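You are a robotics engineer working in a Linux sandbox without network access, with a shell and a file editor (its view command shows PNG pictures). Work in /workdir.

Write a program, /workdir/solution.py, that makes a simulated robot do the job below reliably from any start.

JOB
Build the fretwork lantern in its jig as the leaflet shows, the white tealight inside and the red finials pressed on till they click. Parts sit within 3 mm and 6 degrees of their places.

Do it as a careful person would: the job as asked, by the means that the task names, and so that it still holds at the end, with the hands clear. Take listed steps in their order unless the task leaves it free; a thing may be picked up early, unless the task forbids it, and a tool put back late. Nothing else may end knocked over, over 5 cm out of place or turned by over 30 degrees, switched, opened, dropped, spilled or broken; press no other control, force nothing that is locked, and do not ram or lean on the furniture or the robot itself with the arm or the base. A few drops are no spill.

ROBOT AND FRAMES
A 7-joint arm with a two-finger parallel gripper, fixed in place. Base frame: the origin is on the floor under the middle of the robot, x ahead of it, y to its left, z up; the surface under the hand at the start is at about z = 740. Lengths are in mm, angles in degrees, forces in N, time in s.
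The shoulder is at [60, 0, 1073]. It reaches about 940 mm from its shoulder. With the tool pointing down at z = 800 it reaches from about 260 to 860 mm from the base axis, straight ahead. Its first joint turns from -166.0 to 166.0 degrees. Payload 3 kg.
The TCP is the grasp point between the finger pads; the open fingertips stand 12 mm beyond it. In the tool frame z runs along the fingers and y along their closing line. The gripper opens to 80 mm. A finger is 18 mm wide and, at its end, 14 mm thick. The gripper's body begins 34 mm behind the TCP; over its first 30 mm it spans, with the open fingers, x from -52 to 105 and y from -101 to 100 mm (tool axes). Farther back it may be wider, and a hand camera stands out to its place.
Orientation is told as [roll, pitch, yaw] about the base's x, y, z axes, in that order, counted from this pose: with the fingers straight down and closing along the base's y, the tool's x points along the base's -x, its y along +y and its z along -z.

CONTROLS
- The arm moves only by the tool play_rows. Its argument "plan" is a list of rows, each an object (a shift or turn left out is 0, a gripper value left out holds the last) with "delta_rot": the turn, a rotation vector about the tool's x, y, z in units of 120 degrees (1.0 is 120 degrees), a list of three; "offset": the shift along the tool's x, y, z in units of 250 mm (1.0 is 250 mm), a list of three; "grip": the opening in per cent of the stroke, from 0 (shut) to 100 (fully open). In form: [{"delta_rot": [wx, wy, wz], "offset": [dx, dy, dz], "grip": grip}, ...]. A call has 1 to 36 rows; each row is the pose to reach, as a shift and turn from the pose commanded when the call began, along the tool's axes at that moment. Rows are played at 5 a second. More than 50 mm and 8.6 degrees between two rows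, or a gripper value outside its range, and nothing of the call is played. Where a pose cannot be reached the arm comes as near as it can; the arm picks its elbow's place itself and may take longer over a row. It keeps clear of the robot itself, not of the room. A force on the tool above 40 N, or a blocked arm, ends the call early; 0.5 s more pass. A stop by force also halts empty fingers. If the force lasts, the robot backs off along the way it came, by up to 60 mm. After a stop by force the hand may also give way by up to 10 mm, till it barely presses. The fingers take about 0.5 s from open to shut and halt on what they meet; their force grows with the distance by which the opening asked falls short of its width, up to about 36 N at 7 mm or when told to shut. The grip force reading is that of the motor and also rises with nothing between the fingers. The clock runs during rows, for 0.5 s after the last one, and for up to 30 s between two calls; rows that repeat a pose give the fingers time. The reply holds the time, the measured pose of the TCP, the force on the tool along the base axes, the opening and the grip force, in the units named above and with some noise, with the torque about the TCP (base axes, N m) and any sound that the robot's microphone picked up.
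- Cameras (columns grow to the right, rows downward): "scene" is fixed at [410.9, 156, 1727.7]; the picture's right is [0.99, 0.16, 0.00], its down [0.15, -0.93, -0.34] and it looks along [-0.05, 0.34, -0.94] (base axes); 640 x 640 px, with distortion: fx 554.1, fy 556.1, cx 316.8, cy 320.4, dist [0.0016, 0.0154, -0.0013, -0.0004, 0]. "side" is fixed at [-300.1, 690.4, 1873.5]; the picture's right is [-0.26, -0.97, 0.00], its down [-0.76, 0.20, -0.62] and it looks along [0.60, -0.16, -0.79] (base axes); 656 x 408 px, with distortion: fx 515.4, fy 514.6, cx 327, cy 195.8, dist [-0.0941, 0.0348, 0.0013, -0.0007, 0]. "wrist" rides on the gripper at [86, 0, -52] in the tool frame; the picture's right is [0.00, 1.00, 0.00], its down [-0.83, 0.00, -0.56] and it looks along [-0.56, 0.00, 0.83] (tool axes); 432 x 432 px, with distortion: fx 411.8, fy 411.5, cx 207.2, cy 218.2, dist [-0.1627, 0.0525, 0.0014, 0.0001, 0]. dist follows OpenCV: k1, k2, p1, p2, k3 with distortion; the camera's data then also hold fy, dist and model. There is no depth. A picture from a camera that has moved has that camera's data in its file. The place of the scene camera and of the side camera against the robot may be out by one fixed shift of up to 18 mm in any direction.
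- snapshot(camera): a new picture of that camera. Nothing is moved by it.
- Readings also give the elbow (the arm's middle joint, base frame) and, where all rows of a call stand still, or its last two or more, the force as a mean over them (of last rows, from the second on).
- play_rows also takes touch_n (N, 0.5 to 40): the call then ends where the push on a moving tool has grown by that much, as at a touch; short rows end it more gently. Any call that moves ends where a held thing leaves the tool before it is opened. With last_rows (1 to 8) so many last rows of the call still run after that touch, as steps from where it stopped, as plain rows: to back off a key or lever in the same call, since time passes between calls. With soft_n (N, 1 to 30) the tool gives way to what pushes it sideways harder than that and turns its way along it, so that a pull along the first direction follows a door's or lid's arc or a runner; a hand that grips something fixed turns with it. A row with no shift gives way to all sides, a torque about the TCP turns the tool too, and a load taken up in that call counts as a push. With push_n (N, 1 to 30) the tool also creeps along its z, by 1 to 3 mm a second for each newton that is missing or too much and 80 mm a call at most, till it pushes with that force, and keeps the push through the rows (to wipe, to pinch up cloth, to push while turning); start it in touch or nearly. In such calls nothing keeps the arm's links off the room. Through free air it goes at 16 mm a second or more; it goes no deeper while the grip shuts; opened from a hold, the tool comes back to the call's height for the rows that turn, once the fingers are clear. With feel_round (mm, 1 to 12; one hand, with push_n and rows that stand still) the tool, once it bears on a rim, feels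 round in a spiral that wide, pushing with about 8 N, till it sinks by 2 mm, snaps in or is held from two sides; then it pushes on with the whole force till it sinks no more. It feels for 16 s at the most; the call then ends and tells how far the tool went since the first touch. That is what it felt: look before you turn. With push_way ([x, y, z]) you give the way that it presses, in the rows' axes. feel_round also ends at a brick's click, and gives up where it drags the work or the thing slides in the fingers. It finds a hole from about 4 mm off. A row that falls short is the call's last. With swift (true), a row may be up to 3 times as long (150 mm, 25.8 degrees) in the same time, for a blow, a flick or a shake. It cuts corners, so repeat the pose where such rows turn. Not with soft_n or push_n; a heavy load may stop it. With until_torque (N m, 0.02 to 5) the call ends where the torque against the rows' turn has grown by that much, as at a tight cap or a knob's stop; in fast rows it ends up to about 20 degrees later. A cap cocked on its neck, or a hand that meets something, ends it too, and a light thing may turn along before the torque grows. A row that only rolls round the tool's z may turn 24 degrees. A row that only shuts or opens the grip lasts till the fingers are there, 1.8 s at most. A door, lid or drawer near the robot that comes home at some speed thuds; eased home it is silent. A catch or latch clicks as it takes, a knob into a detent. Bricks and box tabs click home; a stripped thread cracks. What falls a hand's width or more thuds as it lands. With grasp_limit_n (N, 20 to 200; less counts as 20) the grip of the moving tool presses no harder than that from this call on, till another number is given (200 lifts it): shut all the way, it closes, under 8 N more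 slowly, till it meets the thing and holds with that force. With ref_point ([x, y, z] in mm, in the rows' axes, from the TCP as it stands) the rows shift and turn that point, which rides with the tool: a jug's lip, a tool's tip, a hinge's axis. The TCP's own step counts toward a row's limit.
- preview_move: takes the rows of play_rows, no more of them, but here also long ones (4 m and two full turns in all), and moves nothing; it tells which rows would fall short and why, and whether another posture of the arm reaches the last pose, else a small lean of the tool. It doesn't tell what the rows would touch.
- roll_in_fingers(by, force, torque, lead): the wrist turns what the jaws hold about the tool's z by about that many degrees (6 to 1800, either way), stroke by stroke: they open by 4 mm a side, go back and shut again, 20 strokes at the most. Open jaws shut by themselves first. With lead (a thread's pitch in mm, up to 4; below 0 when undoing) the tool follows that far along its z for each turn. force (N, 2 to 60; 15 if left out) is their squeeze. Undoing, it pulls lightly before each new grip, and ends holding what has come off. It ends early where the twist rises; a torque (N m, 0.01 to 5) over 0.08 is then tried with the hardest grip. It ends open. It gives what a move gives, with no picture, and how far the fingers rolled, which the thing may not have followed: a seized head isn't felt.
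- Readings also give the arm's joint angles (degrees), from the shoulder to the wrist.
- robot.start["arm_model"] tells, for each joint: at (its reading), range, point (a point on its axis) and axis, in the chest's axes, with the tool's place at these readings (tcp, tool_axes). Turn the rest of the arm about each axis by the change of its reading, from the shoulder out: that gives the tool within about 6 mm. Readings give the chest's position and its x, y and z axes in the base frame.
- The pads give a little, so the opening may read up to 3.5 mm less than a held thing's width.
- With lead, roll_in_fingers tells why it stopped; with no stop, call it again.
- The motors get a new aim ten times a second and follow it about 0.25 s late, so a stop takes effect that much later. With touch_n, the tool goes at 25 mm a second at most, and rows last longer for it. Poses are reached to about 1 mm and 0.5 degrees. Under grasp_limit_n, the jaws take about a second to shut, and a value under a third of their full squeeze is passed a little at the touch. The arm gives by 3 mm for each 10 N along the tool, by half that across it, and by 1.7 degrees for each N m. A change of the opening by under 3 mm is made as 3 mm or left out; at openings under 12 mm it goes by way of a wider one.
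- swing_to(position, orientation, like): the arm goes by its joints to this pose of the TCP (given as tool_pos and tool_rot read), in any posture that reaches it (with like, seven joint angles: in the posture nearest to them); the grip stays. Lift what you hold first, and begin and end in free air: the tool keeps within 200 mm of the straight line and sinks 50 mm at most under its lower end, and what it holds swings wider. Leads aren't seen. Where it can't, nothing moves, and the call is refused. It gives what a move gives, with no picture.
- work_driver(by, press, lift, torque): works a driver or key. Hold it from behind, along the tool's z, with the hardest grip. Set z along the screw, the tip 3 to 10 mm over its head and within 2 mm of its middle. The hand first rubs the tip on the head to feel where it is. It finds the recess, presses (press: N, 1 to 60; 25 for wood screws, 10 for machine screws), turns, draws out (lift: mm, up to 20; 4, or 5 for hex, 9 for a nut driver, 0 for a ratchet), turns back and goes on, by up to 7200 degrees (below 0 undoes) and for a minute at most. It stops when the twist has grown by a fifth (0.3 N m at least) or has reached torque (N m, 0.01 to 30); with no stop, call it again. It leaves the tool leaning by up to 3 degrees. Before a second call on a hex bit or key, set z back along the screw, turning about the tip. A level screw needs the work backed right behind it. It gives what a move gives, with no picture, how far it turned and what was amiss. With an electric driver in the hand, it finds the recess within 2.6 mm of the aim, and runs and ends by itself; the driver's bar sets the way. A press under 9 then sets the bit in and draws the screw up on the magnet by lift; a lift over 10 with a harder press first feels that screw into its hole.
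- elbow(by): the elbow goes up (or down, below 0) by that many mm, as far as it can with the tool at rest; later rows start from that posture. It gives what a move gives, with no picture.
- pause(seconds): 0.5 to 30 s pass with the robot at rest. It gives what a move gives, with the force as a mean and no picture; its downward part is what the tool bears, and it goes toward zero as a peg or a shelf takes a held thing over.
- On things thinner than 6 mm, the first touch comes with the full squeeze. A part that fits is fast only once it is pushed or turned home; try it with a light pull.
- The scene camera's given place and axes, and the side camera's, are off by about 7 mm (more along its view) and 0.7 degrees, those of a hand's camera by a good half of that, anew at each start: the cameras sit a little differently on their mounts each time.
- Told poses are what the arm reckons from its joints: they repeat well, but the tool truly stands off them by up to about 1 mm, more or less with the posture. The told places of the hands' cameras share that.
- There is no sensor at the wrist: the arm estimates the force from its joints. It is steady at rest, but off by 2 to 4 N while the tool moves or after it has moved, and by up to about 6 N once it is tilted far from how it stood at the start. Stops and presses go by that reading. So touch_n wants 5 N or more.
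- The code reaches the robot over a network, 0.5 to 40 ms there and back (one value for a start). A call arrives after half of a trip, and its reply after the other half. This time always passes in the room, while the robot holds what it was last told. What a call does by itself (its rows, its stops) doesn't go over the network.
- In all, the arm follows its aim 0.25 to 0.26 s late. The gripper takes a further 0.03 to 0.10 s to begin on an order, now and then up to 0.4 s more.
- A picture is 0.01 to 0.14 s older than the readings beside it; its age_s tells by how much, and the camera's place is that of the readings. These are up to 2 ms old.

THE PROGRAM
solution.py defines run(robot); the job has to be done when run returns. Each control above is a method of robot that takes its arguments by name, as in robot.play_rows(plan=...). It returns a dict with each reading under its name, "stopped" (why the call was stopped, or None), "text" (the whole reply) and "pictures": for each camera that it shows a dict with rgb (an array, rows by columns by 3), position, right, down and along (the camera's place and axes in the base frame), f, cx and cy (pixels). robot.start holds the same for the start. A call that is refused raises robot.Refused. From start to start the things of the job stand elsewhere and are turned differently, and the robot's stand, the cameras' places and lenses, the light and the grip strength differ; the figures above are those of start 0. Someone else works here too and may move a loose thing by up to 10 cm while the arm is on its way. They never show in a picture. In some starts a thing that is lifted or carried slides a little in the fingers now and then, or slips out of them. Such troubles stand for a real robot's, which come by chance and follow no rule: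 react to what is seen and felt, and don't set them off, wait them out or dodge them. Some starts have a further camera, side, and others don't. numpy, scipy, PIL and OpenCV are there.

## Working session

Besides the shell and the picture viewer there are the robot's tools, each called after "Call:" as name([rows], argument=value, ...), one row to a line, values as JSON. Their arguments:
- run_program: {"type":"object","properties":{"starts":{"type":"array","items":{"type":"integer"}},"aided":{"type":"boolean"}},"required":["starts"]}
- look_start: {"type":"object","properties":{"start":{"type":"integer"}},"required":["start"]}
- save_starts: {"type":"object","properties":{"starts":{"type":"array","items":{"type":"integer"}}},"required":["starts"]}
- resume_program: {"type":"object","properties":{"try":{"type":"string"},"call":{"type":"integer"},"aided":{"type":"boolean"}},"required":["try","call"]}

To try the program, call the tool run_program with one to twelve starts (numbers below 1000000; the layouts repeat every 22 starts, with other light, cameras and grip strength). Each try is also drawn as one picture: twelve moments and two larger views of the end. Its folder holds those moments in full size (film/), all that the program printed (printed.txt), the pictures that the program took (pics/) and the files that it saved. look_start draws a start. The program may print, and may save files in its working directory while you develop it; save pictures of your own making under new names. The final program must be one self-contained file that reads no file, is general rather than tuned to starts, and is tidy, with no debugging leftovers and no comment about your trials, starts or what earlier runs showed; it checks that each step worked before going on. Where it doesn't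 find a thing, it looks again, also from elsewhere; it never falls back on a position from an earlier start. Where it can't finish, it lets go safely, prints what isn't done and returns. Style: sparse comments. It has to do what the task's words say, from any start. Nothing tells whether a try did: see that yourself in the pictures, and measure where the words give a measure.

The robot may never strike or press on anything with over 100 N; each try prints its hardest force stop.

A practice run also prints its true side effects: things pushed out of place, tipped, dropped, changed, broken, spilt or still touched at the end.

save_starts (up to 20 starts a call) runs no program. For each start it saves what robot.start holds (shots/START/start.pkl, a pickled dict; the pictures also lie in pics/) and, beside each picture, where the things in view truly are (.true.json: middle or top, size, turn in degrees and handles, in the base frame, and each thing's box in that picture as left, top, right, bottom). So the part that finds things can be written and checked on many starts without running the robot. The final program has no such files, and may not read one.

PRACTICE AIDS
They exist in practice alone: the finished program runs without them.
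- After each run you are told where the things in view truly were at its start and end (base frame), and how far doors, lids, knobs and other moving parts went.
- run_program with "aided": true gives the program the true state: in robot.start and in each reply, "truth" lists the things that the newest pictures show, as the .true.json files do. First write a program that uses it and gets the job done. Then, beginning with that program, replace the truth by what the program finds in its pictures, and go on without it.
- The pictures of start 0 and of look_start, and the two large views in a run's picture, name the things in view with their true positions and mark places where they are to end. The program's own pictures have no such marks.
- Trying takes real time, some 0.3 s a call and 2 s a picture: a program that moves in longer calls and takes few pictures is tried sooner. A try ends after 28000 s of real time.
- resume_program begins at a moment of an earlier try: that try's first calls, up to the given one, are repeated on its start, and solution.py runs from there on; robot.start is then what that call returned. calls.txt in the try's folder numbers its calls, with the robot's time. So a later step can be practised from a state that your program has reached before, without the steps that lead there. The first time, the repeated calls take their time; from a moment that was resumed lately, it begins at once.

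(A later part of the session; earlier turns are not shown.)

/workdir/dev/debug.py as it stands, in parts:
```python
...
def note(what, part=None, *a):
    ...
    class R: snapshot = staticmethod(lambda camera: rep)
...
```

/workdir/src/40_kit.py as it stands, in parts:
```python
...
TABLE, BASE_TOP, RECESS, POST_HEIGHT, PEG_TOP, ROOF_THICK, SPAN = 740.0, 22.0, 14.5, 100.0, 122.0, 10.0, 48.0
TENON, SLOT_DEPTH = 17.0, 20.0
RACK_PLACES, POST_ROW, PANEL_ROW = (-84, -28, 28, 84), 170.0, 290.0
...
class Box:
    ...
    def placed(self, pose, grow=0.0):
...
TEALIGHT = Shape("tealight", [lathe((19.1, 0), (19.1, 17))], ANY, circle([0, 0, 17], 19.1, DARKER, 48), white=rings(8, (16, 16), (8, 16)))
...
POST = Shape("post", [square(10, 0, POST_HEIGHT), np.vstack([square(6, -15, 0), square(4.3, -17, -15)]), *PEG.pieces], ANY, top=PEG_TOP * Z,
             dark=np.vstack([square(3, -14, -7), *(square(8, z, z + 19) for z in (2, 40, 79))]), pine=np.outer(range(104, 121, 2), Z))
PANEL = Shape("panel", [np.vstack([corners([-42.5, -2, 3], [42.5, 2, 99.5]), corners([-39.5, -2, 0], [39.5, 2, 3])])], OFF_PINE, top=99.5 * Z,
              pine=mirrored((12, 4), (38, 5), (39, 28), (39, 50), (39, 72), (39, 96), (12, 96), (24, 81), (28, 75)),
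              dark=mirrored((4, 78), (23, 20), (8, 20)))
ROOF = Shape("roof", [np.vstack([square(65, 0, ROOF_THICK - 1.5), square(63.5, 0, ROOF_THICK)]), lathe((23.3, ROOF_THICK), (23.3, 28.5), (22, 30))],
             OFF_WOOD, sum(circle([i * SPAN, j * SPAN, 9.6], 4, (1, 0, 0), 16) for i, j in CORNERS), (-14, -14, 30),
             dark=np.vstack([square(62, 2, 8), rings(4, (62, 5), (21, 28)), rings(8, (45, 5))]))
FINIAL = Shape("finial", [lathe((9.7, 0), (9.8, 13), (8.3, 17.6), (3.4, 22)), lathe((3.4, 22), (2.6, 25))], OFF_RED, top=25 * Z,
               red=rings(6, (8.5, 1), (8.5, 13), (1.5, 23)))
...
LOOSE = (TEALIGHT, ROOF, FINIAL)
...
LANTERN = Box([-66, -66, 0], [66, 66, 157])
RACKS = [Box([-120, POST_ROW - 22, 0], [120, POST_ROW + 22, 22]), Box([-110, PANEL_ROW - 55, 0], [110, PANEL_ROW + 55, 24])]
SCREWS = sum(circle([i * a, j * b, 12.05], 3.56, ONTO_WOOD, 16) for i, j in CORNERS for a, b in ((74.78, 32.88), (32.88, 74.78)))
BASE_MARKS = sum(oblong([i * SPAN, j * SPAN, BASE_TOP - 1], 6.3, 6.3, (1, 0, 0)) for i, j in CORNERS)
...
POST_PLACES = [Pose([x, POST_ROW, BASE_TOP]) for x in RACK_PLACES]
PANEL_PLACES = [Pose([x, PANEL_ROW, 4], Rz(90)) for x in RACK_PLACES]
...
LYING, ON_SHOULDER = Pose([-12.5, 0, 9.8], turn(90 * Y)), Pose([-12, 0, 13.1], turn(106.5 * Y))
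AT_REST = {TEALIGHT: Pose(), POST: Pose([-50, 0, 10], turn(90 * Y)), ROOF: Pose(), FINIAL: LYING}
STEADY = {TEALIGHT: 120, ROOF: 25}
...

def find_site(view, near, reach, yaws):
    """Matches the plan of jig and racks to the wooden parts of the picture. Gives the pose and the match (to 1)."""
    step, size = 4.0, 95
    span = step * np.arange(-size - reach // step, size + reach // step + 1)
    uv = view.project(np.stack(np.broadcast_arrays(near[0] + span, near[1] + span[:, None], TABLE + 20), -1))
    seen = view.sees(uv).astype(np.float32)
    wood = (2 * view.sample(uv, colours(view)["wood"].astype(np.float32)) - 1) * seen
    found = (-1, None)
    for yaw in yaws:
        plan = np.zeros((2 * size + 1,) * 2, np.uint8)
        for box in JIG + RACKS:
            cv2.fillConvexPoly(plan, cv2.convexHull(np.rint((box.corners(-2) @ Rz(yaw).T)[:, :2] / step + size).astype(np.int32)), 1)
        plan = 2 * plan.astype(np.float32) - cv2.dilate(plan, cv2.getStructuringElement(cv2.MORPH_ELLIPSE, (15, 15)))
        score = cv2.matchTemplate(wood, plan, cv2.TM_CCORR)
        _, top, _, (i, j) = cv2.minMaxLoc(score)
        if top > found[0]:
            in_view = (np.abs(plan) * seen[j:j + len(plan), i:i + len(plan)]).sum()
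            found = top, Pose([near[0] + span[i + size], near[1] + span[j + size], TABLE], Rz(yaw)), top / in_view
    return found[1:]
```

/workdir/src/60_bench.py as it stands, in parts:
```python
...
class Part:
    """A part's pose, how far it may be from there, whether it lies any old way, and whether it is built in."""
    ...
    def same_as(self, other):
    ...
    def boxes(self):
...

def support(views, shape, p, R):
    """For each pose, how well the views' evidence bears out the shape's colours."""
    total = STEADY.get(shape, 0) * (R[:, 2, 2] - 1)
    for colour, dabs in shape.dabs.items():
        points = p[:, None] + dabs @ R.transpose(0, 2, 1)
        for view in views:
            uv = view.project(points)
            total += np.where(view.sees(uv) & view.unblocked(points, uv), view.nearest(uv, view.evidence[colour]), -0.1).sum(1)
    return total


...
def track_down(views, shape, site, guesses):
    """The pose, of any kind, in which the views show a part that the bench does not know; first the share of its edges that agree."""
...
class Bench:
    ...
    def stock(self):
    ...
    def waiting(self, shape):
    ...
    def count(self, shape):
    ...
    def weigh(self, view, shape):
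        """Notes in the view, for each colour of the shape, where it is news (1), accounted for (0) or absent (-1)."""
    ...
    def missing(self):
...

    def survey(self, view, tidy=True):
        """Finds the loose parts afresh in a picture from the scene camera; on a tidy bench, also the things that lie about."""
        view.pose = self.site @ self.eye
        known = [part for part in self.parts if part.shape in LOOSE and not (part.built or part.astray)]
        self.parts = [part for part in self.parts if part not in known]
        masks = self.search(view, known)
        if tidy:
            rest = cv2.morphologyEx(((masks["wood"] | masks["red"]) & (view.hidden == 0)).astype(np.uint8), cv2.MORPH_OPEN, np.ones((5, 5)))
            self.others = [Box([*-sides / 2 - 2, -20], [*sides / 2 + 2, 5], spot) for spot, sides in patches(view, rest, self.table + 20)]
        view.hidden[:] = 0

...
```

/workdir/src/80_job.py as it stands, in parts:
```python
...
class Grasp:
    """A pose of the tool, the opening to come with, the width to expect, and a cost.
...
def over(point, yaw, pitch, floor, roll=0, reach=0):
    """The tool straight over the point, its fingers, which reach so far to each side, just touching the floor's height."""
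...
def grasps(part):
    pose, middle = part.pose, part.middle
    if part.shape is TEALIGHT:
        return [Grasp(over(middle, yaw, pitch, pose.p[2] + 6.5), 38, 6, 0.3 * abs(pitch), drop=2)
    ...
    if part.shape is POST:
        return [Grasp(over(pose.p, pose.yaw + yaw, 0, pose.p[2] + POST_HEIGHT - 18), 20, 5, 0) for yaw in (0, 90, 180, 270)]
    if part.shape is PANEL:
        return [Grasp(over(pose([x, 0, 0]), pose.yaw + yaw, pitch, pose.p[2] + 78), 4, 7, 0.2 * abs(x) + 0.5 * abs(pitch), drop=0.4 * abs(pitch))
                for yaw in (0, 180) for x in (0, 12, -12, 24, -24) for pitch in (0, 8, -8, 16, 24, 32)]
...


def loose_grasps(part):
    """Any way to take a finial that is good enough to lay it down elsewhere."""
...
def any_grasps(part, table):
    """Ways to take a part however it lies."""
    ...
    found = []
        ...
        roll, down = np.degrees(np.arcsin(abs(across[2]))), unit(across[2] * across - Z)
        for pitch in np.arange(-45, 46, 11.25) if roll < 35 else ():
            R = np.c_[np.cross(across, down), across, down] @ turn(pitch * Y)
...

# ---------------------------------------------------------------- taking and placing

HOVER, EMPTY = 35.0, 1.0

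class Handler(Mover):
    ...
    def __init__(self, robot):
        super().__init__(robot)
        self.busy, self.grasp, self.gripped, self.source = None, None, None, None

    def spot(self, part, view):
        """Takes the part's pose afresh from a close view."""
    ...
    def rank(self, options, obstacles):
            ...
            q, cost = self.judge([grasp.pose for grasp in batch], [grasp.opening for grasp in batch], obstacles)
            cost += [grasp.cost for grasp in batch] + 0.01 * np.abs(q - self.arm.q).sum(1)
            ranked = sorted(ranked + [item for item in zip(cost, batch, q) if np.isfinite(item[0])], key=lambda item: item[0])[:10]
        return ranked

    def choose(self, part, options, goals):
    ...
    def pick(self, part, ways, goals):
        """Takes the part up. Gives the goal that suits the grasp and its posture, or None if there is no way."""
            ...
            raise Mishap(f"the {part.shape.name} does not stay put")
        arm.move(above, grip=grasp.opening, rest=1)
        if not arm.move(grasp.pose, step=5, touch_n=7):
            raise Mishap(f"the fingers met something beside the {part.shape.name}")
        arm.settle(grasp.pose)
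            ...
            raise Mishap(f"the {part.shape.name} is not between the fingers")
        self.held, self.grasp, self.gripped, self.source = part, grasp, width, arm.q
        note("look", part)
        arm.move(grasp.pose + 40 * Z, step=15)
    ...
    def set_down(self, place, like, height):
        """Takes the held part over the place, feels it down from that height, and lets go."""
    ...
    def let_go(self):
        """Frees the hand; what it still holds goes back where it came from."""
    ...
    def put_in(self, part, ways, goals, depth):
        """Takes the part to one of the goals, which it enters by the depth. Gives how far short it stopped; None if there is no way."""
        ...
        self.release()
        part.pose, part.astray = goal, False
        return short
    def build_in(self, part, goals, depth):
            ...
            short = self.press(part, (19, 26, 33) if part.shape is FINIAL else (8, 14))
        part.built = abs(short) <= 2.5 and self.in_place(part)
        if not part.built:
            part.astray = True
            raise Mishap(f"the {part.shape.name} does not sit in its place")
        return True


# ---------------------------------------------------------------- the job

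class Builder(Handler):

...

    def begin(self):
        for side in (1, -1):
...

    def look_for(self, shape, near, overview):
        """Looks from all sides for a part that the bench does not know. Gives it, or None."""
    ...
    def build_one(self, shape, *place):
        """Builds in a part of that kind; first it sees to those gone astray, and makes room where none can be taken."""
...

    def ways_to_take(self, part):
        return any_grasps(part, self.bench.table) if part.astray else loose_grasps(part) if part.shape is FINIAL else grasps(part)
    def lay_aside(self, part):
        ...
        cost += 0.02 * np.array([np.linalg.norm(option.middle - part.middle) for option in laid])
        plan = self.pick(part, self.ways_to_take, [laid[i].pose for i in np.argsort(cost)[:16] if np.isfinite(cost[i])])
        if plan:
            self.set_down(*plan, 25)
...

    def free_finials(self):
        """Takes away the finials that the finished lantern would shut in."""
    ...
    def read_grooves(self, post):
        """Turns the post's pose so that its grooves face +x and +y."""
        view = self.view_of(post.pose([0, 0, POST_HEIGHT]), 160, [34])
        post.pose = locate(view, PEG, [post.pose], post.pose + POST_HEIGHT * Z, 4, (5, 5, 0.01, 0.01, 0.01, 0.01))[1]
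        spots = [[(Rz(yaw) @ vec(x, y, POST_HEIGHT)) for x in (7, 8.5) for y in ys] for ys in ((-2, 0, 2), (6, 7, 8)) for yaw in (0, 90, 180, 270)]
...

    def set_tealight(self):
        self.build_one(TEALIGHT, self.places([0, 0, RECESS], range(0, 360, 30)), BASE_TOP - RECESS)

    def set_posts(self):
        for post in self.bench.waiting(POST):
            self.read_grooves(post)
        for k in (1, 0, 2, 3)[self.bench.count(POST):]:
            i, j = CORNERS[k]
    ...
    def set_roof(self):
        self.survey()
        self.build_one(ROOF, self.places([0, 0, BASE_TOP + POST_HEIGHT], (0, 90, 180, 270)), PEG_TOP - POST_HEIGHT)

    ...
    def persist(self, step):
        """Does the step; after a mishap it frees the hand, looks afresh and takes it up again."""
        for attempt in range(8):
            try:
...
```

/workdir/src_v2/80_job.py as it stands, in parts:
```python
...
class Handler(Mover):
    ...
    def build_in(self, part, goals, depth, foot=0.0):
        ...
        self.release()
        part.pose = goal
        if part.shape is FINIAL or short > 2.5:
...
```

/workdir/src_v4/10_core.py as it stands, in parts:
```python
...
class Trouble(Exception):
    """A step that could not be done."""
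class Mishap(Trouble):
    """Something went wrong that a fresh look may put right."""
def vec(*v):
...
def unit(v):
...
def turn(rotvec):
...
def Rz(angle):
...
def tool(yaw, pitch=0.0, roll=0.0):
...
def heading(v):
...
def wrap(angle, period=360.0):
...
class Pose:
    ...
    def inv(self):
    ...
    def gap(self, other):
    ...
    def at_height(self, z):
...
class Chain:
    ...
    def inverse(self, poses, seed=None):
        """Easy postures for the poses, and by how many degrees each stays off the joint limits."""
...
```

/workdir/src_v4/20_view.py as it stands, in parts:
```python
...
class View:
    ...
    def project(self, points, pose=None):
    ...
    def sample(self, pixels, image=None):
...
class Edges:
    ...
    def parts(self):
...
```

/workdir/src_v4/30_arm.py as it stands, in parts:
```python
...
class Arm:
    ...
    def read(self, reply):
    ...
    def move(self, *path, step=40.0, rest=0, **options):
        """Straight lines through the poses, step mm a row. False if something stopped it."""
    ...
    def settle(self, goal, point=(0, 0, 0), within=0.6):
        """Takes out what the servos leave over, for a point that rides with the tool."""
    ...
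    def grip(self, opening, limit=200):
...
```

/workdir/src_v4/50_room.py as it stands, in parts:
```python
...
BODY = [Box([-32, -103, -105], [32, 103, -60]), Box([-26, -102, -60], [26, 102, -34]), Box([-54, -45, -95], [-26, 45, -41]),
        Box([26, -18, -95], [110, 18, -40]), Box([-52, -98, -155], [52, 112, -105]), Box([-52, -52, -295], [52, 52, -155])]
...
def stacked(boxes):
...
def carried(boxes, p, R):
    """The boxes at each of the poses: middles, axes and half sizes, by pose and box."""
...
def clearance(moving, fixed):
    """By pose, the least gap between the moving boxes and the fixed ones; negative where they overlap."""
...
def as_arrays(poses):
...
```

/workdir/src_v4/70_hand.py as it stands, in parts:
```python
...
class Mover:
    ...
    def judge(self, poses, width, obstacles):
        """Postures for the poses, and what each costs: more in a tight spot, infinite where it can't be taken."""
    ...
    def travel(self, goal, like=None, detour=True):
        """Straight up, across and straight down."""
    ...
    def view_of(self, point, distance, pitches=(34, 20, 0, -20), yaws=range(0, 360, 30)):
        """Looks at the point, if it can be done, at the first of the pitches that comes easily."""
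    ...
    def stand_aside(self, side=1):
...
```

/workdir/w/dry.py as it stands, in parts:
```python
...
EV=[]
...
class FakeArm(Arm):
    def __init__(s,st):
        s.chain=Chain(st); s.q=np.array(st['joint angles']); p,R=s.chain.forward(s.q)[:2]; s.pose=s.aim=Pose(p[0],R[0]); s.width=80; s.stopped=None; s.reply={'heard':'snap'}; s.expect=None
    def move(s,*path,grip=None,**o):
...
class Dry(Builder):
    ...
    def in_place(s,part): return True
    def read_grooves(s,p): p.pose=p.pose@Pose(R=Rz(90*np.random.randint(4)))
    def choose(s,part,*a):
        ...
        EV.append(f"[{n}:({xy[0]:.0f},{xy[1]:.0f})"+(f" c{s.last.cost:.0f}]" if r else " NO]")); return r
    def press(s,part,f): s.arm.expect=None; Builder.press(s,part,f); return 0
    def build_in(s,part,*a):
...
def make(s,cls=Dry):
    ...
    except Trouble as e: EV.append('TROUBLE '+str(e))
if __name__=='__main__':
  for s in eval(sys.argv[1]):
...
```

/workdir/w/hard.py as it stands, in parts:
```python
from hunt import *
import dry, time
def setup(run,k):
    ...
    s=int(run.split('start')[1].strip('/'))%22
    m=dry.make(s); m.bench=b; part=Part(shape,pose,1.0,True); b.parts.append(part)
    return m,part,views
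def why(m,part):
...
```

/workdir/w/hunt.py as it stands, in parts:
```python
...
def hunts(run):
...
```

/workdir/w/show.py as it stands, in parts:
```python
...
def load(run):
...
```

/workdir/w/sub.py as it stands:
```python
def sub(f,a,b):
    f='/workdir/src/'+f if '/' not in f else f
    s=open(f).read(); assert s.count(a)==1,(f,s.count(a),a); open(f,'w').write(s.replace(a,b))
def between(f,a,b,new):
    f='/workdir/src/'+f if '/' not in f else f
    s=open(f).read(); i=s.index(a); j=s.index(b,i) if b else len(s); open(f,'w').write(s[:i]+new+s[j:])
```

View /workdir/w/a.png

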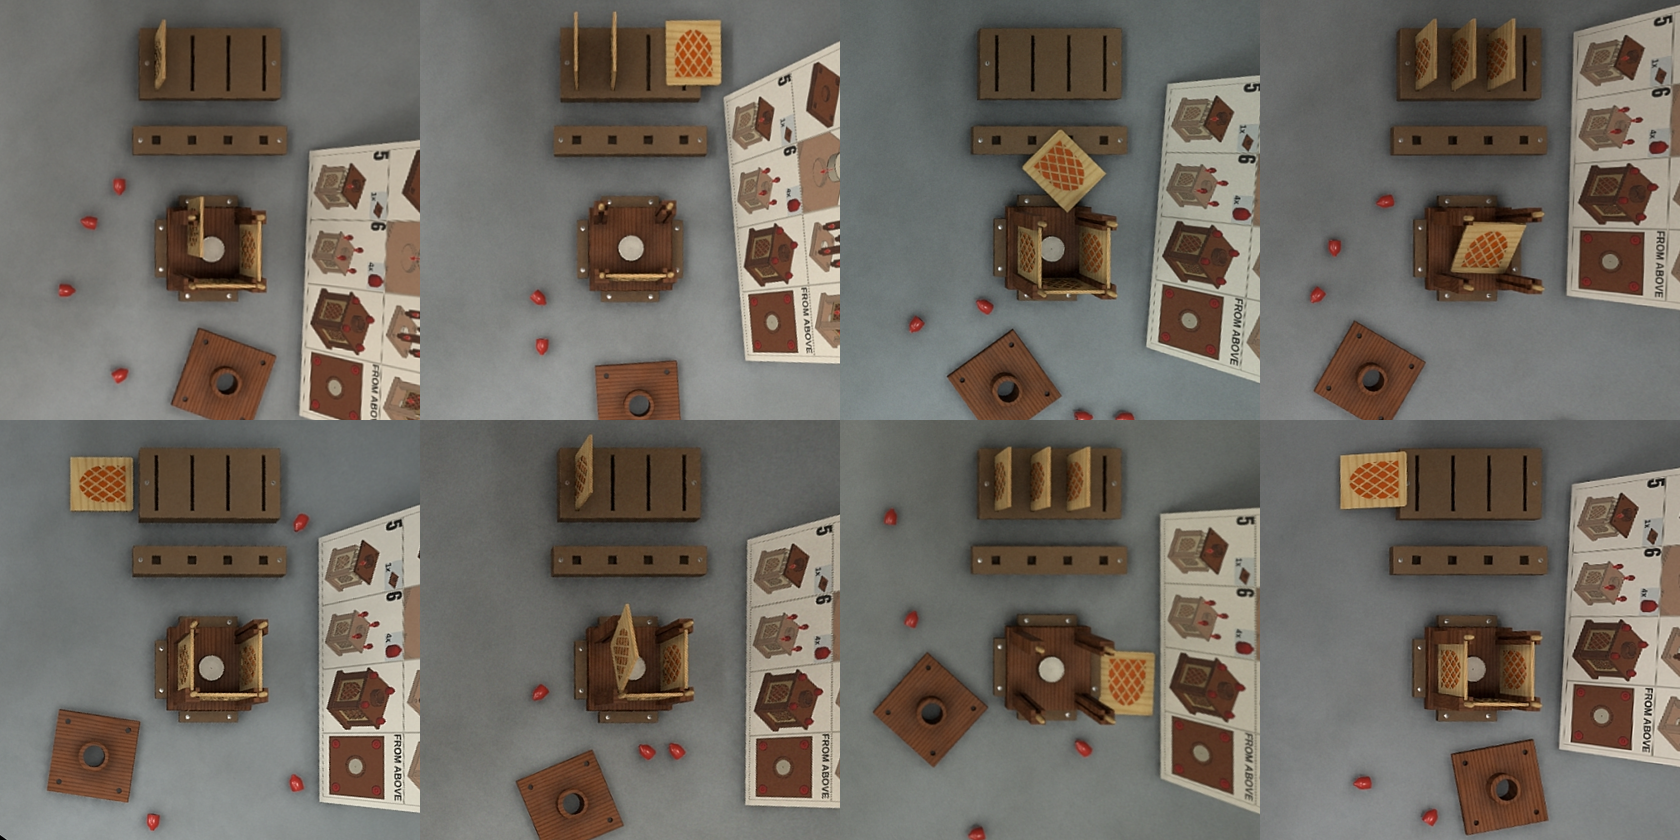

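```bash
cd /workdir && python3 - <<'EOF'
s=open('src/80_job.py').read()
i=s.index('\n\n# ---------------------------------------------------------------- taking and placing')
j=s.index('\n\n# ---------------------------------------------------------------- the job')
open('src/75_grasp.py','w').write(s[:i])
open('src/80_take.py','w').write(s[i:j])
import os; os.remove('src/80_job.py')
open('src/85_mend.py','w').write('''

# ---------------------------------------------------------------- putting things right

def pushes(part, table):
    """Ways to push a part along: the tool behind it, the direction, and a cost."""
    points, flattest = part.pose(np.vstack(part.shape.pieces)), min(part.pose.R.T, key=lambda axis: abs(axis[2]))
    for bearing in heading(flattest) + np.arange(0, 360, 30 if part.shape in (TEALIGHT, FINIAL) else 90):
        way = Rz(bearing) @ X
        along = (points - part.middle) @ way
        floor = max(points[along < along.min() + 20, 2].min(), table) + 1.2
        for yaw in range(0, 360, 30):
            for pitch in (0, 20, 35, -20) if yaw % 180 == 90 or part.shape is not PANEL else (0,):
                yield over(part.middle + (along.min() - 22) * way, bearing + yaw, pitch, floor), way, 0.3 * abs(pitch) + 15 * (yaw % 90 > 0)


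def arc(wall, yaw, length, angles):
    """The tool's poses in which a fingertip turns a panel up about its foot at the wall."""
    sines, cosines = np.sin(np.radians(angles)), np.cos(np.radians(angles))
    return [wall @ Pose([14 + 2.5 * s + length * c, 0, 12 + length * s + 1.2 * c], tool(yaw)) for s, c in zip(sines, cosines)]


class Mender(Handler):
    """Finds parts that have got away, and brings them to where they can be taken the right way."""

    def survey(self, side=1, tidy=True):
        self.stand_aside(side)
        view = self.arm.overview()
        self.bench.survey(view, tidy)
        return view

    def look_for(self, shape, near, overview):
        """Looks from all sides for a part that the bench does not know. Gives it, or None."""
        bench, pose = self.bench, None
        views, spot = [bench.weigh(overview, shape)], vec(*near[:2], bench.table + 40)
        for distance, yaws in ((390, (0, 120, 240)), (290, (45, 135, 225, 315)), (240, (0, 90, 180, 270))):
            for yaw in yaws:
                view = self.view_of(spot, distance, (5, 20, -10), (yaw, yaw - 25, yaw + 25))
                views += [bench.weigh(view, shape)] if view else []
            share, pose = track_down(views, shape, bench.site, [pose] if pose else [])
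            note("looked for", None, shape.name, share, pose and bench.site.inv()(pose(shape.middle)), pose and (bench.site.R.T @ pose.R)[:, 2])
            if share > 0.55 and len(views) > 4 and np.linalg.norm(pose(shape.middle) - spot) < 60:
                return Part(shape, right_way_up(views, pose) if shape is PANEL else pose, 1.0, astray=True)
            if share > 0.25:
                spot = pose(shape.middle)

    def recover(self):
        """Frees the hand and finds afresh the part that it was busy with."""
        self.let_go()
        bench, near, part = self.bench, self.arm.pose.p, self.busy
        if part:
            self.arm.move(self.arm.pose.at_height(max(near[2], bench.table + 200)))
            overview = self.survey(tidy=False)
            bench.parts = [other for other in bench.parts if other is not part]
            found = part.shape in bench.missing() and self.look_for(part.shape, near, overview)
            if found:
                bench.parts.append(part if part.same_as(found) else found)
            self.busy = None

    def ways_to_take(self, part):
        return any_grasps(part, self.bench.table) if part.astray else loose_grasps(part) if part.shape is FINIAL else grasps(part)

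    def lay_aside(self, part):
        """Moves a part to a free spot where it can be taken the right way. False if there is no way."""
        bench, shape = self.bench, part.shape
        obstacles = bench.obstacles(part) + [LANTERN.placed(bench.base)]
        poses = [bench.site @ Pose([x, y, 0], Rz(yaw)) @ AT_REST[shape]
                 for x in (-140, -175, -210, -245) for y in range(-240, 241, 40) for yaw in range(0, 360, 45)]
        laid = [Part(shape, pose, 0) for pose, gap in zip(poses, clearance(carried(shape.boxes, *as_arrays(poses)), obstacles)) if gap > 28]
        if not laid:
            return False
        cost = self.judge([grasps(option)[0].pose for option in laid], 45, obstacles)[1]
        cost += 0.02 * np.array([np.linalg.norm(option.middle - part.middle) for option in laid])
        places = [pose for i in np.argsort(cost)[:16] if np.isfinite(cost[i]) for pose in alike(shape, laid[i].pose)]
        plan = self.pick(part, self.ways_to_take, places)
        if plan:
            self.set_down(*plan, 25)
            part.astray, self.busy = shape not in LOOSE, None
        return bool(plan)

    def put_in_rack(self, part):
        """Stands a post or a panel in a free place of its rack. False if there is no way."""
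        bench = self.bench
        places, depth = (POST_PLACES, TENON) if part.shape is POST else (PANEL_PLACES, SLOT_DEPTH)
        poses = [pose for place in places for pose in alike(part.shape, bench.site @ place)]
        room = clearance(carried(part.shape.boxes, *as_arrays(poses)), [box for other in bench.parts if other is not part for box in other.boxes()])
        return self.put_in(part, self.ways_to_take, [pose for pose, gap in zip(poses, room) if gap > 5], depth) is not None

    def push(self, part, start, q, shift):
        """Comes down beside the part with shut fingers and pushes it. False if it met something on the way."""
        arm, self.busy = self.arm, part
        arm.grip(0)
        self.travel(start + 65 * Z, q)
        if not arm.move(start, step=5, touch_n=7):
            raise Mishap(f"the fingers met something beside the {part.shape.name}")
        arm.settle(start)
        note("push", part, self.bench.site.inv()(start.p), self.bench.site.R.T @ shift, np.round(arm.reply["tool_rot"]))
        return arm.move(start + shift, step=3, touch_n=7)

    def shove(self, part, badness):
        """Pushes a part along to where its place is least bad. False if no push helps."""
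        obstacles, steps = self.bench.obstacles(part), np.arange(0, 181, 20)
        starts, ways, cost = zip(*pushes(part, self.bench.table))
        shifts = (np.array(ways)[:, None] * steps[:, None]).reshape(-1, 3)
        q, tight = self.judge([start + step * way for start, way in zip(starts, ways) for step in steps], 0, obstacles)
        q, tight = q.reshape(len(starts), -1, 7), tight.reshape(len(starts), -1)
        moved = carried(part.shape.boxes, part.pose.p + shifts + 3 * Z, np.tile(part.pose.R, (len(shifts), 1, 1)))
        tight[clearance(moved, obstacles).reshape(tight.shape) < -2] = np.inf
        tight[:, 1:][np.abs(np.diff(q, axis=1)).max(2) > 30] = np.inf
        tight[clearance(carried(BODY, *as_arrays(starts)), part.boxes()) < 12] = np.inf
        gain = (badness(part.middle[None]) - badness(part.middle + shifts)).reshape(tight.shape)
        worth = np.where(gain > 8, gain - 0.05 * steps - 0.5 * (np.maximum.accumulate(tight, 1) + np.c_[cost]), -np.inf)
        i, k = np.unravel_index(worth.argmax(), worth.shape)
        if np.isinf(worth[i, k]):
            return False
        self.push(part, starts[i], q[i, 0], (steps[k] + 8) * ways[i])
        self.arm.move(self.arm.pose + -5 * ways[i])
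        self.recover()
        return True

    def crampedness(self, part):
        """For places of the part, how near they are to other things or to the end of the arm's reach."""
        middle, axes, half = stacked(self.bench.obstacles(part))

        def badness(points):
            beyond = np.abs(np.einsum("nmi,mij->nmj", points[:, None] - middle, axes)) - half
            room = np.linalg.norm(beyond.clip(0), axis=2).min(1)
            return -room.clip(0, 120) + (np.abs(np.hypot(*points.T[:2]) - 560) - 130).clip(0)
        return badness

    def raise_panel(self, part):
        """Works a panel that lies flat toward a side of the jig or a rack, and there turns it up on edge. False if there is no way."""
        arm, obstacles, walls = self.arm, self.bench.obstacles(part), []
        for wall in (self.bench.site @ wall for wall in WALLS):
            if clearance(carried([Box([5, -50, 0], [135, 50, 5])], *as_arrays([wall])), obstacles)[0] > 0:
                ways = [(self.judge(arc(wall, yaw, 120, [0]) + arc(wall, yaw, 90, range(0, 91, 10)), 0, obstacles)[1].max(), yaw) for yaw in (90, 270)]
                walls += [(wall, min(ways)[1])] if np.isfinite(min(ways)[0]) else []
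        for wall, yaw in walls:
            ahead, aside, height = wall.inv()(part.middle)
            if 0 < ahead < 95 and abs(aside) < 25 and height < 6:
                wall, skew = wall @ Pose([0, aside, 0]), abs(wrap(part.pose.yaw - wall.yaw, 90))
                start = arc(wall, yaw, wall.inv()(part.pose(PANEL.pieces[0]))[:, 0].max() + 8, [0])[0]
                self.push(part, start, arm.chain.inverse([start])[0][0], arc(wall, yaw, 80, [0])[0].p - start.p)
                length = wall.inv()(arm.pose.p)[0] - 14
                note("at wall", part, length, skew)
                if skew < 12 and length < 103:
                    arm.move(*arc(wall, yaw, length - 1.3, np.arange(2.5, 91, 2.5)), rest=2)
                    arm.move(arm.aim + 6 * Z, step=1)
                    arm.move(arm.aim + 40 * Z)
                self.recover()
                return True
        spots = np.array([wall([68, 0, 0]) for wall, _ in walls])
        return bool(walls) and self.shove(part, lambda points: np.linalg.norm((points[:, None] - spots)[..., :2], axis=2).min(1))

    def put_right(self, part):
        """Brings a part nearer to a pose from which it can be built in. False if there is no way."""
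        if part.shape not in LOOSE and self.put_in_rack(part) or self.lay_aside(part):
            return True
        return part.shape is PANEL and self.raise_panel(part) or self.shove(part, self.crampedness(part))
''')
j=s[j:]
import re
def cut(t,a,b):
    i=t.index(a); k=t.index(b,i); return t[:i]+t[k:]
j=j.replace('class Builder(Handler)','class Builder(Mender)')
j=cut(j,'    def survey','    def begin')
j=cut(j,'    def look_for','    def find')
j=cut(j,'    def ways_to_take','    def free_finials')
open('src/90_job.py','w').write(j)
EOF
cd w && python3 - <<'EOF'
from sub import *
sub('40_kit.py','ROOF: Pose(), FINIAL: LYING}','PANEL: Pose([-50, 0, 42.5], turn(90 * Y)), ROOF: Pose(), FINIAL: LYING}')
sub('40_kit.py','SCREWS =','''WALLS = [Pose([x, y, 0], Rz(yaw)) for x, y, yaw in ((-84, 0, 180), (0, -84, 270), (-120, POST_ROW, 180), (-110, PANEL_ROW, 180), (0, PANEL_ROW + 55, 90))]
SCREWS =''')
sub('60_bench.py','def support(','''def alike(shape, pose):
    """The poses, turned about the shape's own axis, that are as good as this one."""
    return [pose @ Pose(R=Rz(yaw)) for yaw in range(0, 360, {POST: 90, PANEL: 180}.get(shape, 360))]


def right_way_up(views, pose):
    """A panel's pose, or that pose end over end: whichever has the windows where the views are darker."""
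    def lightness(pose):
        return sum(np.log(view.sample(view.project(pose(PANEL.dabs["dark"]))) + 4)[:, 1].sum() for view in views if view.hand)
    return min((pose, pose @ Pose(PANEL.top, turn(180 * Y))), key=lightness)


def support(''')
sub('75_grasp.py','''    if part.shape is PANEL:
        return''','''    if part.shape is PANEL and pose.R[2, 2] < 0.9:
        return [Grasp(over(pose([0, 0, 90]), heading(pose.R[:, 2]), 45, middle[2] + 20), 4, 7, 0)]
    if part.shape is PANEL:
        return''')
sub('75_grasp.py','if roll < 35 else','if roll < 60 else')
EOF
cd ..; sed -n 1,60p src/90_job.py
```

```text
# ---------------------------------------------------------------- the job

class Builder(Mender):

    def begin(self):
        for side in (1, -1):
            self.stand_aside(side)
            view = self.arm.overview()
            self.bench = Bench.seen_in(view)
            if self.bench:
                break
        else:
            raise Mishap("the jig is not to be seen")
        self.bench.stock()
        self.bench.survey(view)
        self.calibrate()
        self.bench.stock()
        self.survey()

    def find(self, shape):
        """The loose parts of that kind. If none is known, it looks again, and then from close by."""
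        bench = self.bench
        for side in (1, -1):
            if not bench.waiting(shape):
                self.survey(side)
        for x, y in ((0, 0), (60, 220), (0, 440), (-220, 330), (-220, 110), (-220, -110), (-220, -330), (0, -440), (60, -220), (240, -330)):
            if not bench.waiting(shape) and shape in LOOSE:
                view = self.view_of(bench.site([x, y, 0]), 380)
                if view:
                    bench.search(view)
        for y in (0, 250):
            if not bench.waiting(shape):
                bench.parts += filter(None, [self.look_for(shape, bench.site([0, y, 0]), self.survey(tidy=False))])
        if not bench.waiting(shape):
            raise Trouble(f"a {shape.name} is nowhere to be seen")
        return bench.waiting(shape)[::1 if shape in LOOSE else -1]

    def places(self, offset, yaws):
        return [self.bench.base @ Pose(offset, Rz(yaw)) for yaw in yaws]

    def build_one(self, shape, *place):
        """Builds in a part of that kind; first it sees to those gone astray, and makes room where none can be taken."""
        for _ in range(12):
            parts = self.find(shape)
            if any(self.put_right(part) for part in parts if part.astray):
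                continue
            if any(self.build_in(part, *place) for part in parts if not part.astray):
                return
            near = [other for kind in LOOSE[::-1] for other in self.bench.waiting(kind)
                    if any(np.linalg.norm(other.middle - part.middle) < 130 for part in parts)]
            if not any(self.lay_aside(other) for other in near):
                break
        raise Mishap(f"no {shape.name} can be taken")

    def free_finials(self):
        """Takes away the finials that the finished lantern would shut in."""
        bench = self.bench
        for part in bench.waiting(FINIAL):
```

```bash
cd /workdir/w && python3 - <<'EOF'
from sub import *
M,T,J='85_mend.py','80_take.py','90_job.py'
sub('60_bench.py','''    """The poses, turned about the shape's own axis, that are as good as this one."""
    return [pose @ Pose(R=Rz(yaw)) for yaw in range(0, 360, {POST: 90, PANEL: 180}.get(shape, 360))]''','''    """The poses, turned about the shape's own axis, that look like this one."""
    return [pose @ Pose(R=Rz(yaw)) for yaw in range(0, 360, {POST: 90, ROOF: 90, PANEL: 180}.get(shape, 5))]''')
sub(M,'''                return Part(shape, right_way_up(views, pose) if shape is PANEL else pose, 1.0, astray=True)
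''','''                poses = alike(shape, right_way_up(views, pose) if shape is PANEL else pose)
                return Part(shape, min(poses, key=lambda pose: pose.R[2, 0]), 1.0, astray=True)
''')
sub(M,'''        places = [pose for i in np.argsort(cost)[:16] if np.isfinite(cost[i]) for pose in alike(shape, laid[i].pose)]
        plan = self.pick(part, self.ways_to_take, places)
''','''        plan = self.pick(part, self.ways_to_take, [laid[i].pose for i in np.argsort(cost)[:16] if np.isfinite(cost[i])])
''')
s=open('/workdir/src/'+J).read(); i=s.index('    def read_grooves'); k=s.index('    def set_tealight'); rg=s[i:k]
open('/workdir/src/'+J,'w').write(s[:i]+s[k:])
rg=rg.replace('''160, [34])
''','''160, (34, 20))
        if not view:
            raise Mishap("a post's grooves cannot be seen")
''')
sub(M,'    def ways_to_take',rg+'    def ways_to_take')
sub(M,'''        return self.put_in(part, self.ways_to_take, [pose for pose, gap in zip(poses, room) if gap > 5], depth) is not None
''','''        if self.put_in(part, self.ways_to_take, [pose for pose, gap in zip(poses, room) if gap > 5], depth) is None:
            return False
        if part.shape is POST:
            self.read_grooves(part)
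        part.astray, self.busy = False, None
        return True
''')
sub(T,'part.pose, part.astray = goal, False','part.pose = goal')
sub(T,'''        part.built = abs(short) <= 2.5 and self.in_place(part)
        if not part.built:
            part.astray = True
            raise Mishap(f"the {part.shape.name} does not sit in its place")
        return True''','''        part.built, part.astray = abs(short) <= 2.5, abs(short) > 2.5
        if part.astray or not self.in_place(part):
            raise Mishap(f"the {part.shape.name} does not sit in its place")
        self.busy = None
        return True''')
sub(T,'''        self.busy, self.grasp, self.gripped, self.source = None, None, None, None
''','''        self.busy, self.grasp, self.gripped, self.source = None, None, None, None
        self.failed = []
''')
sub(T,'''            cost += [grasp.cost for grasp in batch] + 0.01 * np.abs(q - self.arm.q).sum(1)
''','''            cost += [grasp.cost for grasp in batch] + 0.01 * np.abs(q - self.arm.q).sum(1)
            for pose in self.failed:
                cost += [15 * np.less(grasp.pose.gap(pose), (6, 8)).all() for grasp in batch]
''')
sub(T,'''        arm.move(above, grip=grasp.opening, rest=1)
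''','''        arm.move(above, grip=grasp.opening, rest=1)
        self.failed.append(grasp.pose)
''')
sub(T,'''        self.held, self.grasp, self.gripped, self.source = part, grasp, width, arm.q
''','''        self.failed.pop()
        self.held, self.grasp, self.gripped, self.source = part, grasp, width, arm.q
''')
sub(J,'''        self.bench.stock()
        self.survey()
''','''        self.bench.stock()
        for post in self.bench.waiting(POST):
            self.read_grooves(post)
        self.survey()
''')
sub(J,'''        for post in self.bench.waiting(POST):
            self.read_grooves(post)
        for k in''','''        for k in''')
sub(J,'''if any(self.put_right(part) for part in parts if part.astray):''','''if any(self.put_right(part) for part in self.bench.parts if part.astray):''')
sub(J,'''            if not any(self.lay_aside(other) for other in near):
''','''            if not (any(map(self.lay_aside, near)) or any(self.shove(other, self.crampedness(other)) for other in near)):
''')
sub(J,'''        self.build_one(TEALIGHT, self.places([0, 0, RECESS], range(0, 360, 30)), BASE_TOP - RECESS)''','''        if not self.bench.count(TEALIGHT):
            self.build_one(TEALIGHT, self.places([0, 0, RECESS], range(0, 360, 30)), BASE_TOP - RECESS)''')
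sub(J,'''        self.build_one(ROOF, self.places(''','''        if not self.bench.count(ROOF):
            self.build_one(ROOF, self.places(''')
sub(J,'range(8)','range(12)')
EOF
cd ..; ./mk; sed -i 's/^import dry, time/import dry, time/' w/hard.py; python3 - <<'EOF'
s=open('/workdir/w/dry.py').read()
s=s.replace("    def press(s,part,f)","""    def push(s,part,start,q,shift):
        Builder.push(s,part,start,q,shift); EV.append(f"push {s.bench.site.inv()(part.middle).round()} by {(s.bench.site.R.T@shift).round()} hand {(s.bench.site.R.T@start.R)[:,0].round(2)}")
        if part.shape is not PANEL or np.linalg.norm(shift)%20>7.9 and np.linalg.norm(shift)%20<8.1: part.pose=part.pose+(shift-8*unit(shift))
        else: raise Trouble('wall')
    def recover(s): s.let_go()
    def press(s,part,f)""")
open('/workdir/w/dry.py','w').write(s)
s=open('/workdir/w/hard.py').read()
s=s.replace("part=Part(shape,pose,1.0,True)","pose=min(alike(shape,right_way_up(views,pose) if shape is PANEL else pose),key=lambda p:p.R[2,0]); part=Part(shape,pose,1.0,True)")
s=s[:s.index("if __name__")]+'''def cached(run,k):
    f=f'/workdir/w/cache/stray_{run[:-1]}_{k}.pkl'
    if not os.path.exists(f):
        m,part,views=setup(run,k); pickle.dump((part.pose.p,part.pose.R),open(f,'wb')); return m,part
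    b,shape,views,t,i=hunts(run)[k]; m=dry.make(int(run.split('start')[1].strip('/'))%22); m.bench=b
    part=Part(shape,Pose(*pickle.load(open(f,'rb'))),1.0,True); b.parts.append(part); return m,part
if __name__=='__main__':
    for run,k in eval(sys.argv[1]):
        m,part=cached(run,k); print(run,k,part.shape.name,m.bench.site.inv()(part.middle).round(),(m.bench.site.R.T@part.pose.R)[:,2].round(2))
        if len(sys.argv)>2: why(m,part)
        dry.EV.clear(); t0=time.time()
        try:
            for _ in range(5):
                r=m.put_right(part)
                if not r or not part.astray: break
            print('   ',r,part.astray,dry.EV,round(time.time()-t0))
        except Trouble as e: print('   ',e,dry.EV,round(time.time()-t0))
'''
open('/workdir/w/hard.py','w').write(s)
EOF
python3 w/hard.py "[('019_start1/',0),('019_start3/',0),('019_start13/',0),('019_start14/',0),('019_start15/',0),('019_start16/',1),('019_start19/',0),('019_start21/',1),('018_start3/',1),('018_start14/',1),('019_start12/',0)]" 2>&1 | cut -c1-420
```

```text
1674 solution.py
019_start1/ 0 panel [-33.  34.  72.] [0. 0. 1.]
    True False [] 0
019_start3/ 0 panel [ 98. 304.  27.] [ 0.01 -1.    0.  ]
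Traceback (most recent call last):
  File "/workdir/w/hard.py", line 31, in <module>
    r=m.put_right(part)
  File "/workdir/src/85_mend.py", line 176, in put_right
    return part.shape is PANEL and self.raise_panel(part) or self.shove(part, self.crampedness(part))
                                   ~~~~~~~~~~~~~~~~^^^^^^
  File "/workdir/src/85_mend.py", line 170, in raise_panel
    return bool(walls) and self.shove(part, lambda points: np.linalg.norm((points[:, None] - spots)[..., :2], axis=2).min(1))
                           ~~~~~~~~~~^^^^^^^^^^^^^^^^^^^^^^^^^^^^^^^^^^^^^^^^^^^^^^^^^^^^^^^^^^^^^^^^^^^^^^^^^^^^^^^^^^^^^^^^
  File "/workdir/src/85_mend.py", line 129, in shove
    worth = np.where(gain > 8, gain - 0.05 * steps - 0.5 * (np.maximum.accumulate(tight, 1) + np.c_[cost]), -np.inf)
                                                            ~~~~~~~~~~~~~~~~~~~~~~~~~~~~~~~~^~~~~~~~~~~~~
ValueError: operands could not be broadcast together with shapes (72,10) (1,72) 
```

```bash
cd /workdir && sed -i 's/np.c_\[cost\]/np.vstack(cost)/' src/85_mend.py && python3 w/hard.py "[('019_start3/',0),('019_start13/',0),('019_start14/',0),('019_start15/',0),('019_start16/',1),('019_start19/',0),('019_start21/',1),('018_start3/',1),('018_start14/',1),('019_start12/',0)]" 2>&1 | cut -c1-520
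```

```text
019_start3/ 0 panel [ 98. 304.  27.] [ 0.01 -1.    0.  ]
Traceback (most recent call last):
  File "/workdir/w/hard.py", line 31, in <module>
    r=m.put_right(part)
  File "/workdir/src/85_mend.py", line 176, in put_right
    return part.shape is PANEL and self.raise_panel(part) or self.shove(part, self.crampedness(part))
                                                             ~~~~~~~~~~^^^^^^^^^^^^^^^^^^^^^^^^^^^^^^
  File "/workdir/src/85_mend.py", line 133, in shove
    self.push(part, starts[i], q[i, 0], (steps[k] + 8) * ways[i])
    ~~~~~~~~~^^^^^^^^^^^^^^^^^^^^^^^^^^^^^^^^^^^^^^^^^^^^^^^^^^^^
  File "/workdir/w/dry.py", line 38, in push
    Builder.push(s,part,start,q,shift); EV.append(f"push {s.bench.site.inv()(part.middle).round()} by {(s.bench.site.R.T@shift).round()} hand {(s.bench.site.R.T@start.R)[:,0].round(2)}")
    ~~~~~~~~~~~~^^^^^^^^^^^^^^^^^^^^^^
  File "/workdir/src/85_mend.py", line 114, in push
    note("push", part, self.bench.site.inv()(start.p), self.bench.site.R.T @ shift, np.round(arm.reply["tool_rot"]))
                                                                                             ~~~~~~~~~^^^^^^^^^^^^
KeyError: 'tool_rot'
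```

```bash
cd /workdir && sed -i "s/s.reply={'heard':'snap'}/s.reply={'heard':'snap','tool_rot':0}/" w/dry.py && python3 w/hard.py "[('019_start3/',0),('019_start13/',0),('019_start14/',0),('019_start15/',0),('019_start16/',1),('019_start19/',0),('019_start21/',1),('018_start3/',1),('018_start14/',1),('019_start12/',0)]" 2>&1 | cut -c1-520
```

```text
019_start3/ 0 panel [ 98. 304.  27.] [ 0.01 -1.    0.  ]
    False True ['[6:(98,304) NO]', 'push [ 98. 304.  27.] by [   2. -188.    0.] hand [0.94 0.01 0.34]', '[6:(100,124) NO]', 'push [100. 124.  27.] by [  1. -48.   0.] hand [-1.   -0.01  0.  ]', '[6:(100,84) NO]'] 2
019_start13/ 0 panel [ 20. 123.  24.] [-0.71  0.7   0.  ]
    False True ['[8:(20,123) NO]', 'push [ 20. 123.  24.] by [-34. -34.   0.] hand [-0.71  0.7   0.  ]', '[8:(-8,94) NO]'] 1
019_start14/ 0 panel [10.  2. 55.] [-0.02 -0.77 -0.63]
    False True ['[5:(10,2) NO]'] 1
019_start15/ 0 panel [-169.  296.    3.] [ 1.  0. -0.]
    wall ['[8:(-169,296) NO]', 'push [-169.  296.    3.] by [37. -0.  0.] hand [-0. -1.  0.]'] 0
019_start16/ 1 panel [-51.   9. 150.] [-0.06  0.41  0.91]
    True False [] 0
019_start19/ 0 panel [128. -25.   2.] [ 0.04  1.   -0.  ]
    False True ['[5:(128,-25) NO]'] 0
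019_start21/ 1 panel [-150.  296.   16.] [0.96 0.   0.27]
    True True ['[8:(-150,296) NO]', 'push [-150.  296.   16.] by [-28.   0.   0.] hand [ 1. -0.  0.]', '[8:(-170,296) NO]', 'push [-170.  296.   16.] by [-68.   0.   0.] hand [ 1. -0.  0.]', '[8:(-230,296) NO]', 'push [-230.  296.   16.] by [68. -0.  0.] hand [0. 1. 0.]', '[8:(-170,296) NO]', 'push [-170.  296.   16.] by [-68.   0.   0.] hand [ 1. -0.  0.]', '[8:(-230,296) NO]', 'push [-230.  296.   16.] by [68. -0.  0.] hand [0. 1. 0.]'] 3
018_start3/ 1 post [  9. 108.  10.] [-0.97 -0.25  0.  ]
    False True ['[1:(9,108) NO]'] 1
018_start14/ 1 post [129.   6.  42.] [0.94 0.   0.35]
    True False ['[1:(129,6) c12]'] 1
019_start12/ 0 post [147. -61.  10.] [ 0.33 -0.94  0.  ]
    False True ['[1:(147,-61) NO]'] 0
```

```bash
cd /workdir/w && python3 - <<'EOF'
from sub import *
M='85_mend.py'
sub(M,'''        return part.shape is PANEL and self.raise_panel(part) or self.shove(part, self.crampedness(part))''','''        return self.raise_panel(part) if part.shape is PANEL else self.shove(part, self.crampedness(part))''')
sub(M,'if 0 < ahead < 95 and','if 0 < ahead < 110 and')
sub(M,'wall([68, 0, 0])','wall([80, 0, 0])')
sub(M,'[135, 50, 5]','[140, 50, 5]')
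EOF
cd ..; ./mk; python3 w/dry.py "[0,5,19,21]"
```

```text
1674 solution.py
0 14 3 14 [1:(112,71) c5] [11:(124,-189) c17] [12:(95,-261) c10] [13:(136,-252) c10] 11
5 14 2 14 [1:(-26,-102) c13] [1:(108,112) NO] [1:(173,-270) c18] [2:(108,112) c7] 10
19 14 2 14 [1:(108,-49) c8] [1:(124,108) NO] [2:(124,108) c29] [13:(55,-128) c4] 10
21 14 3 14 [13:(-57,-236) c2] 8
```

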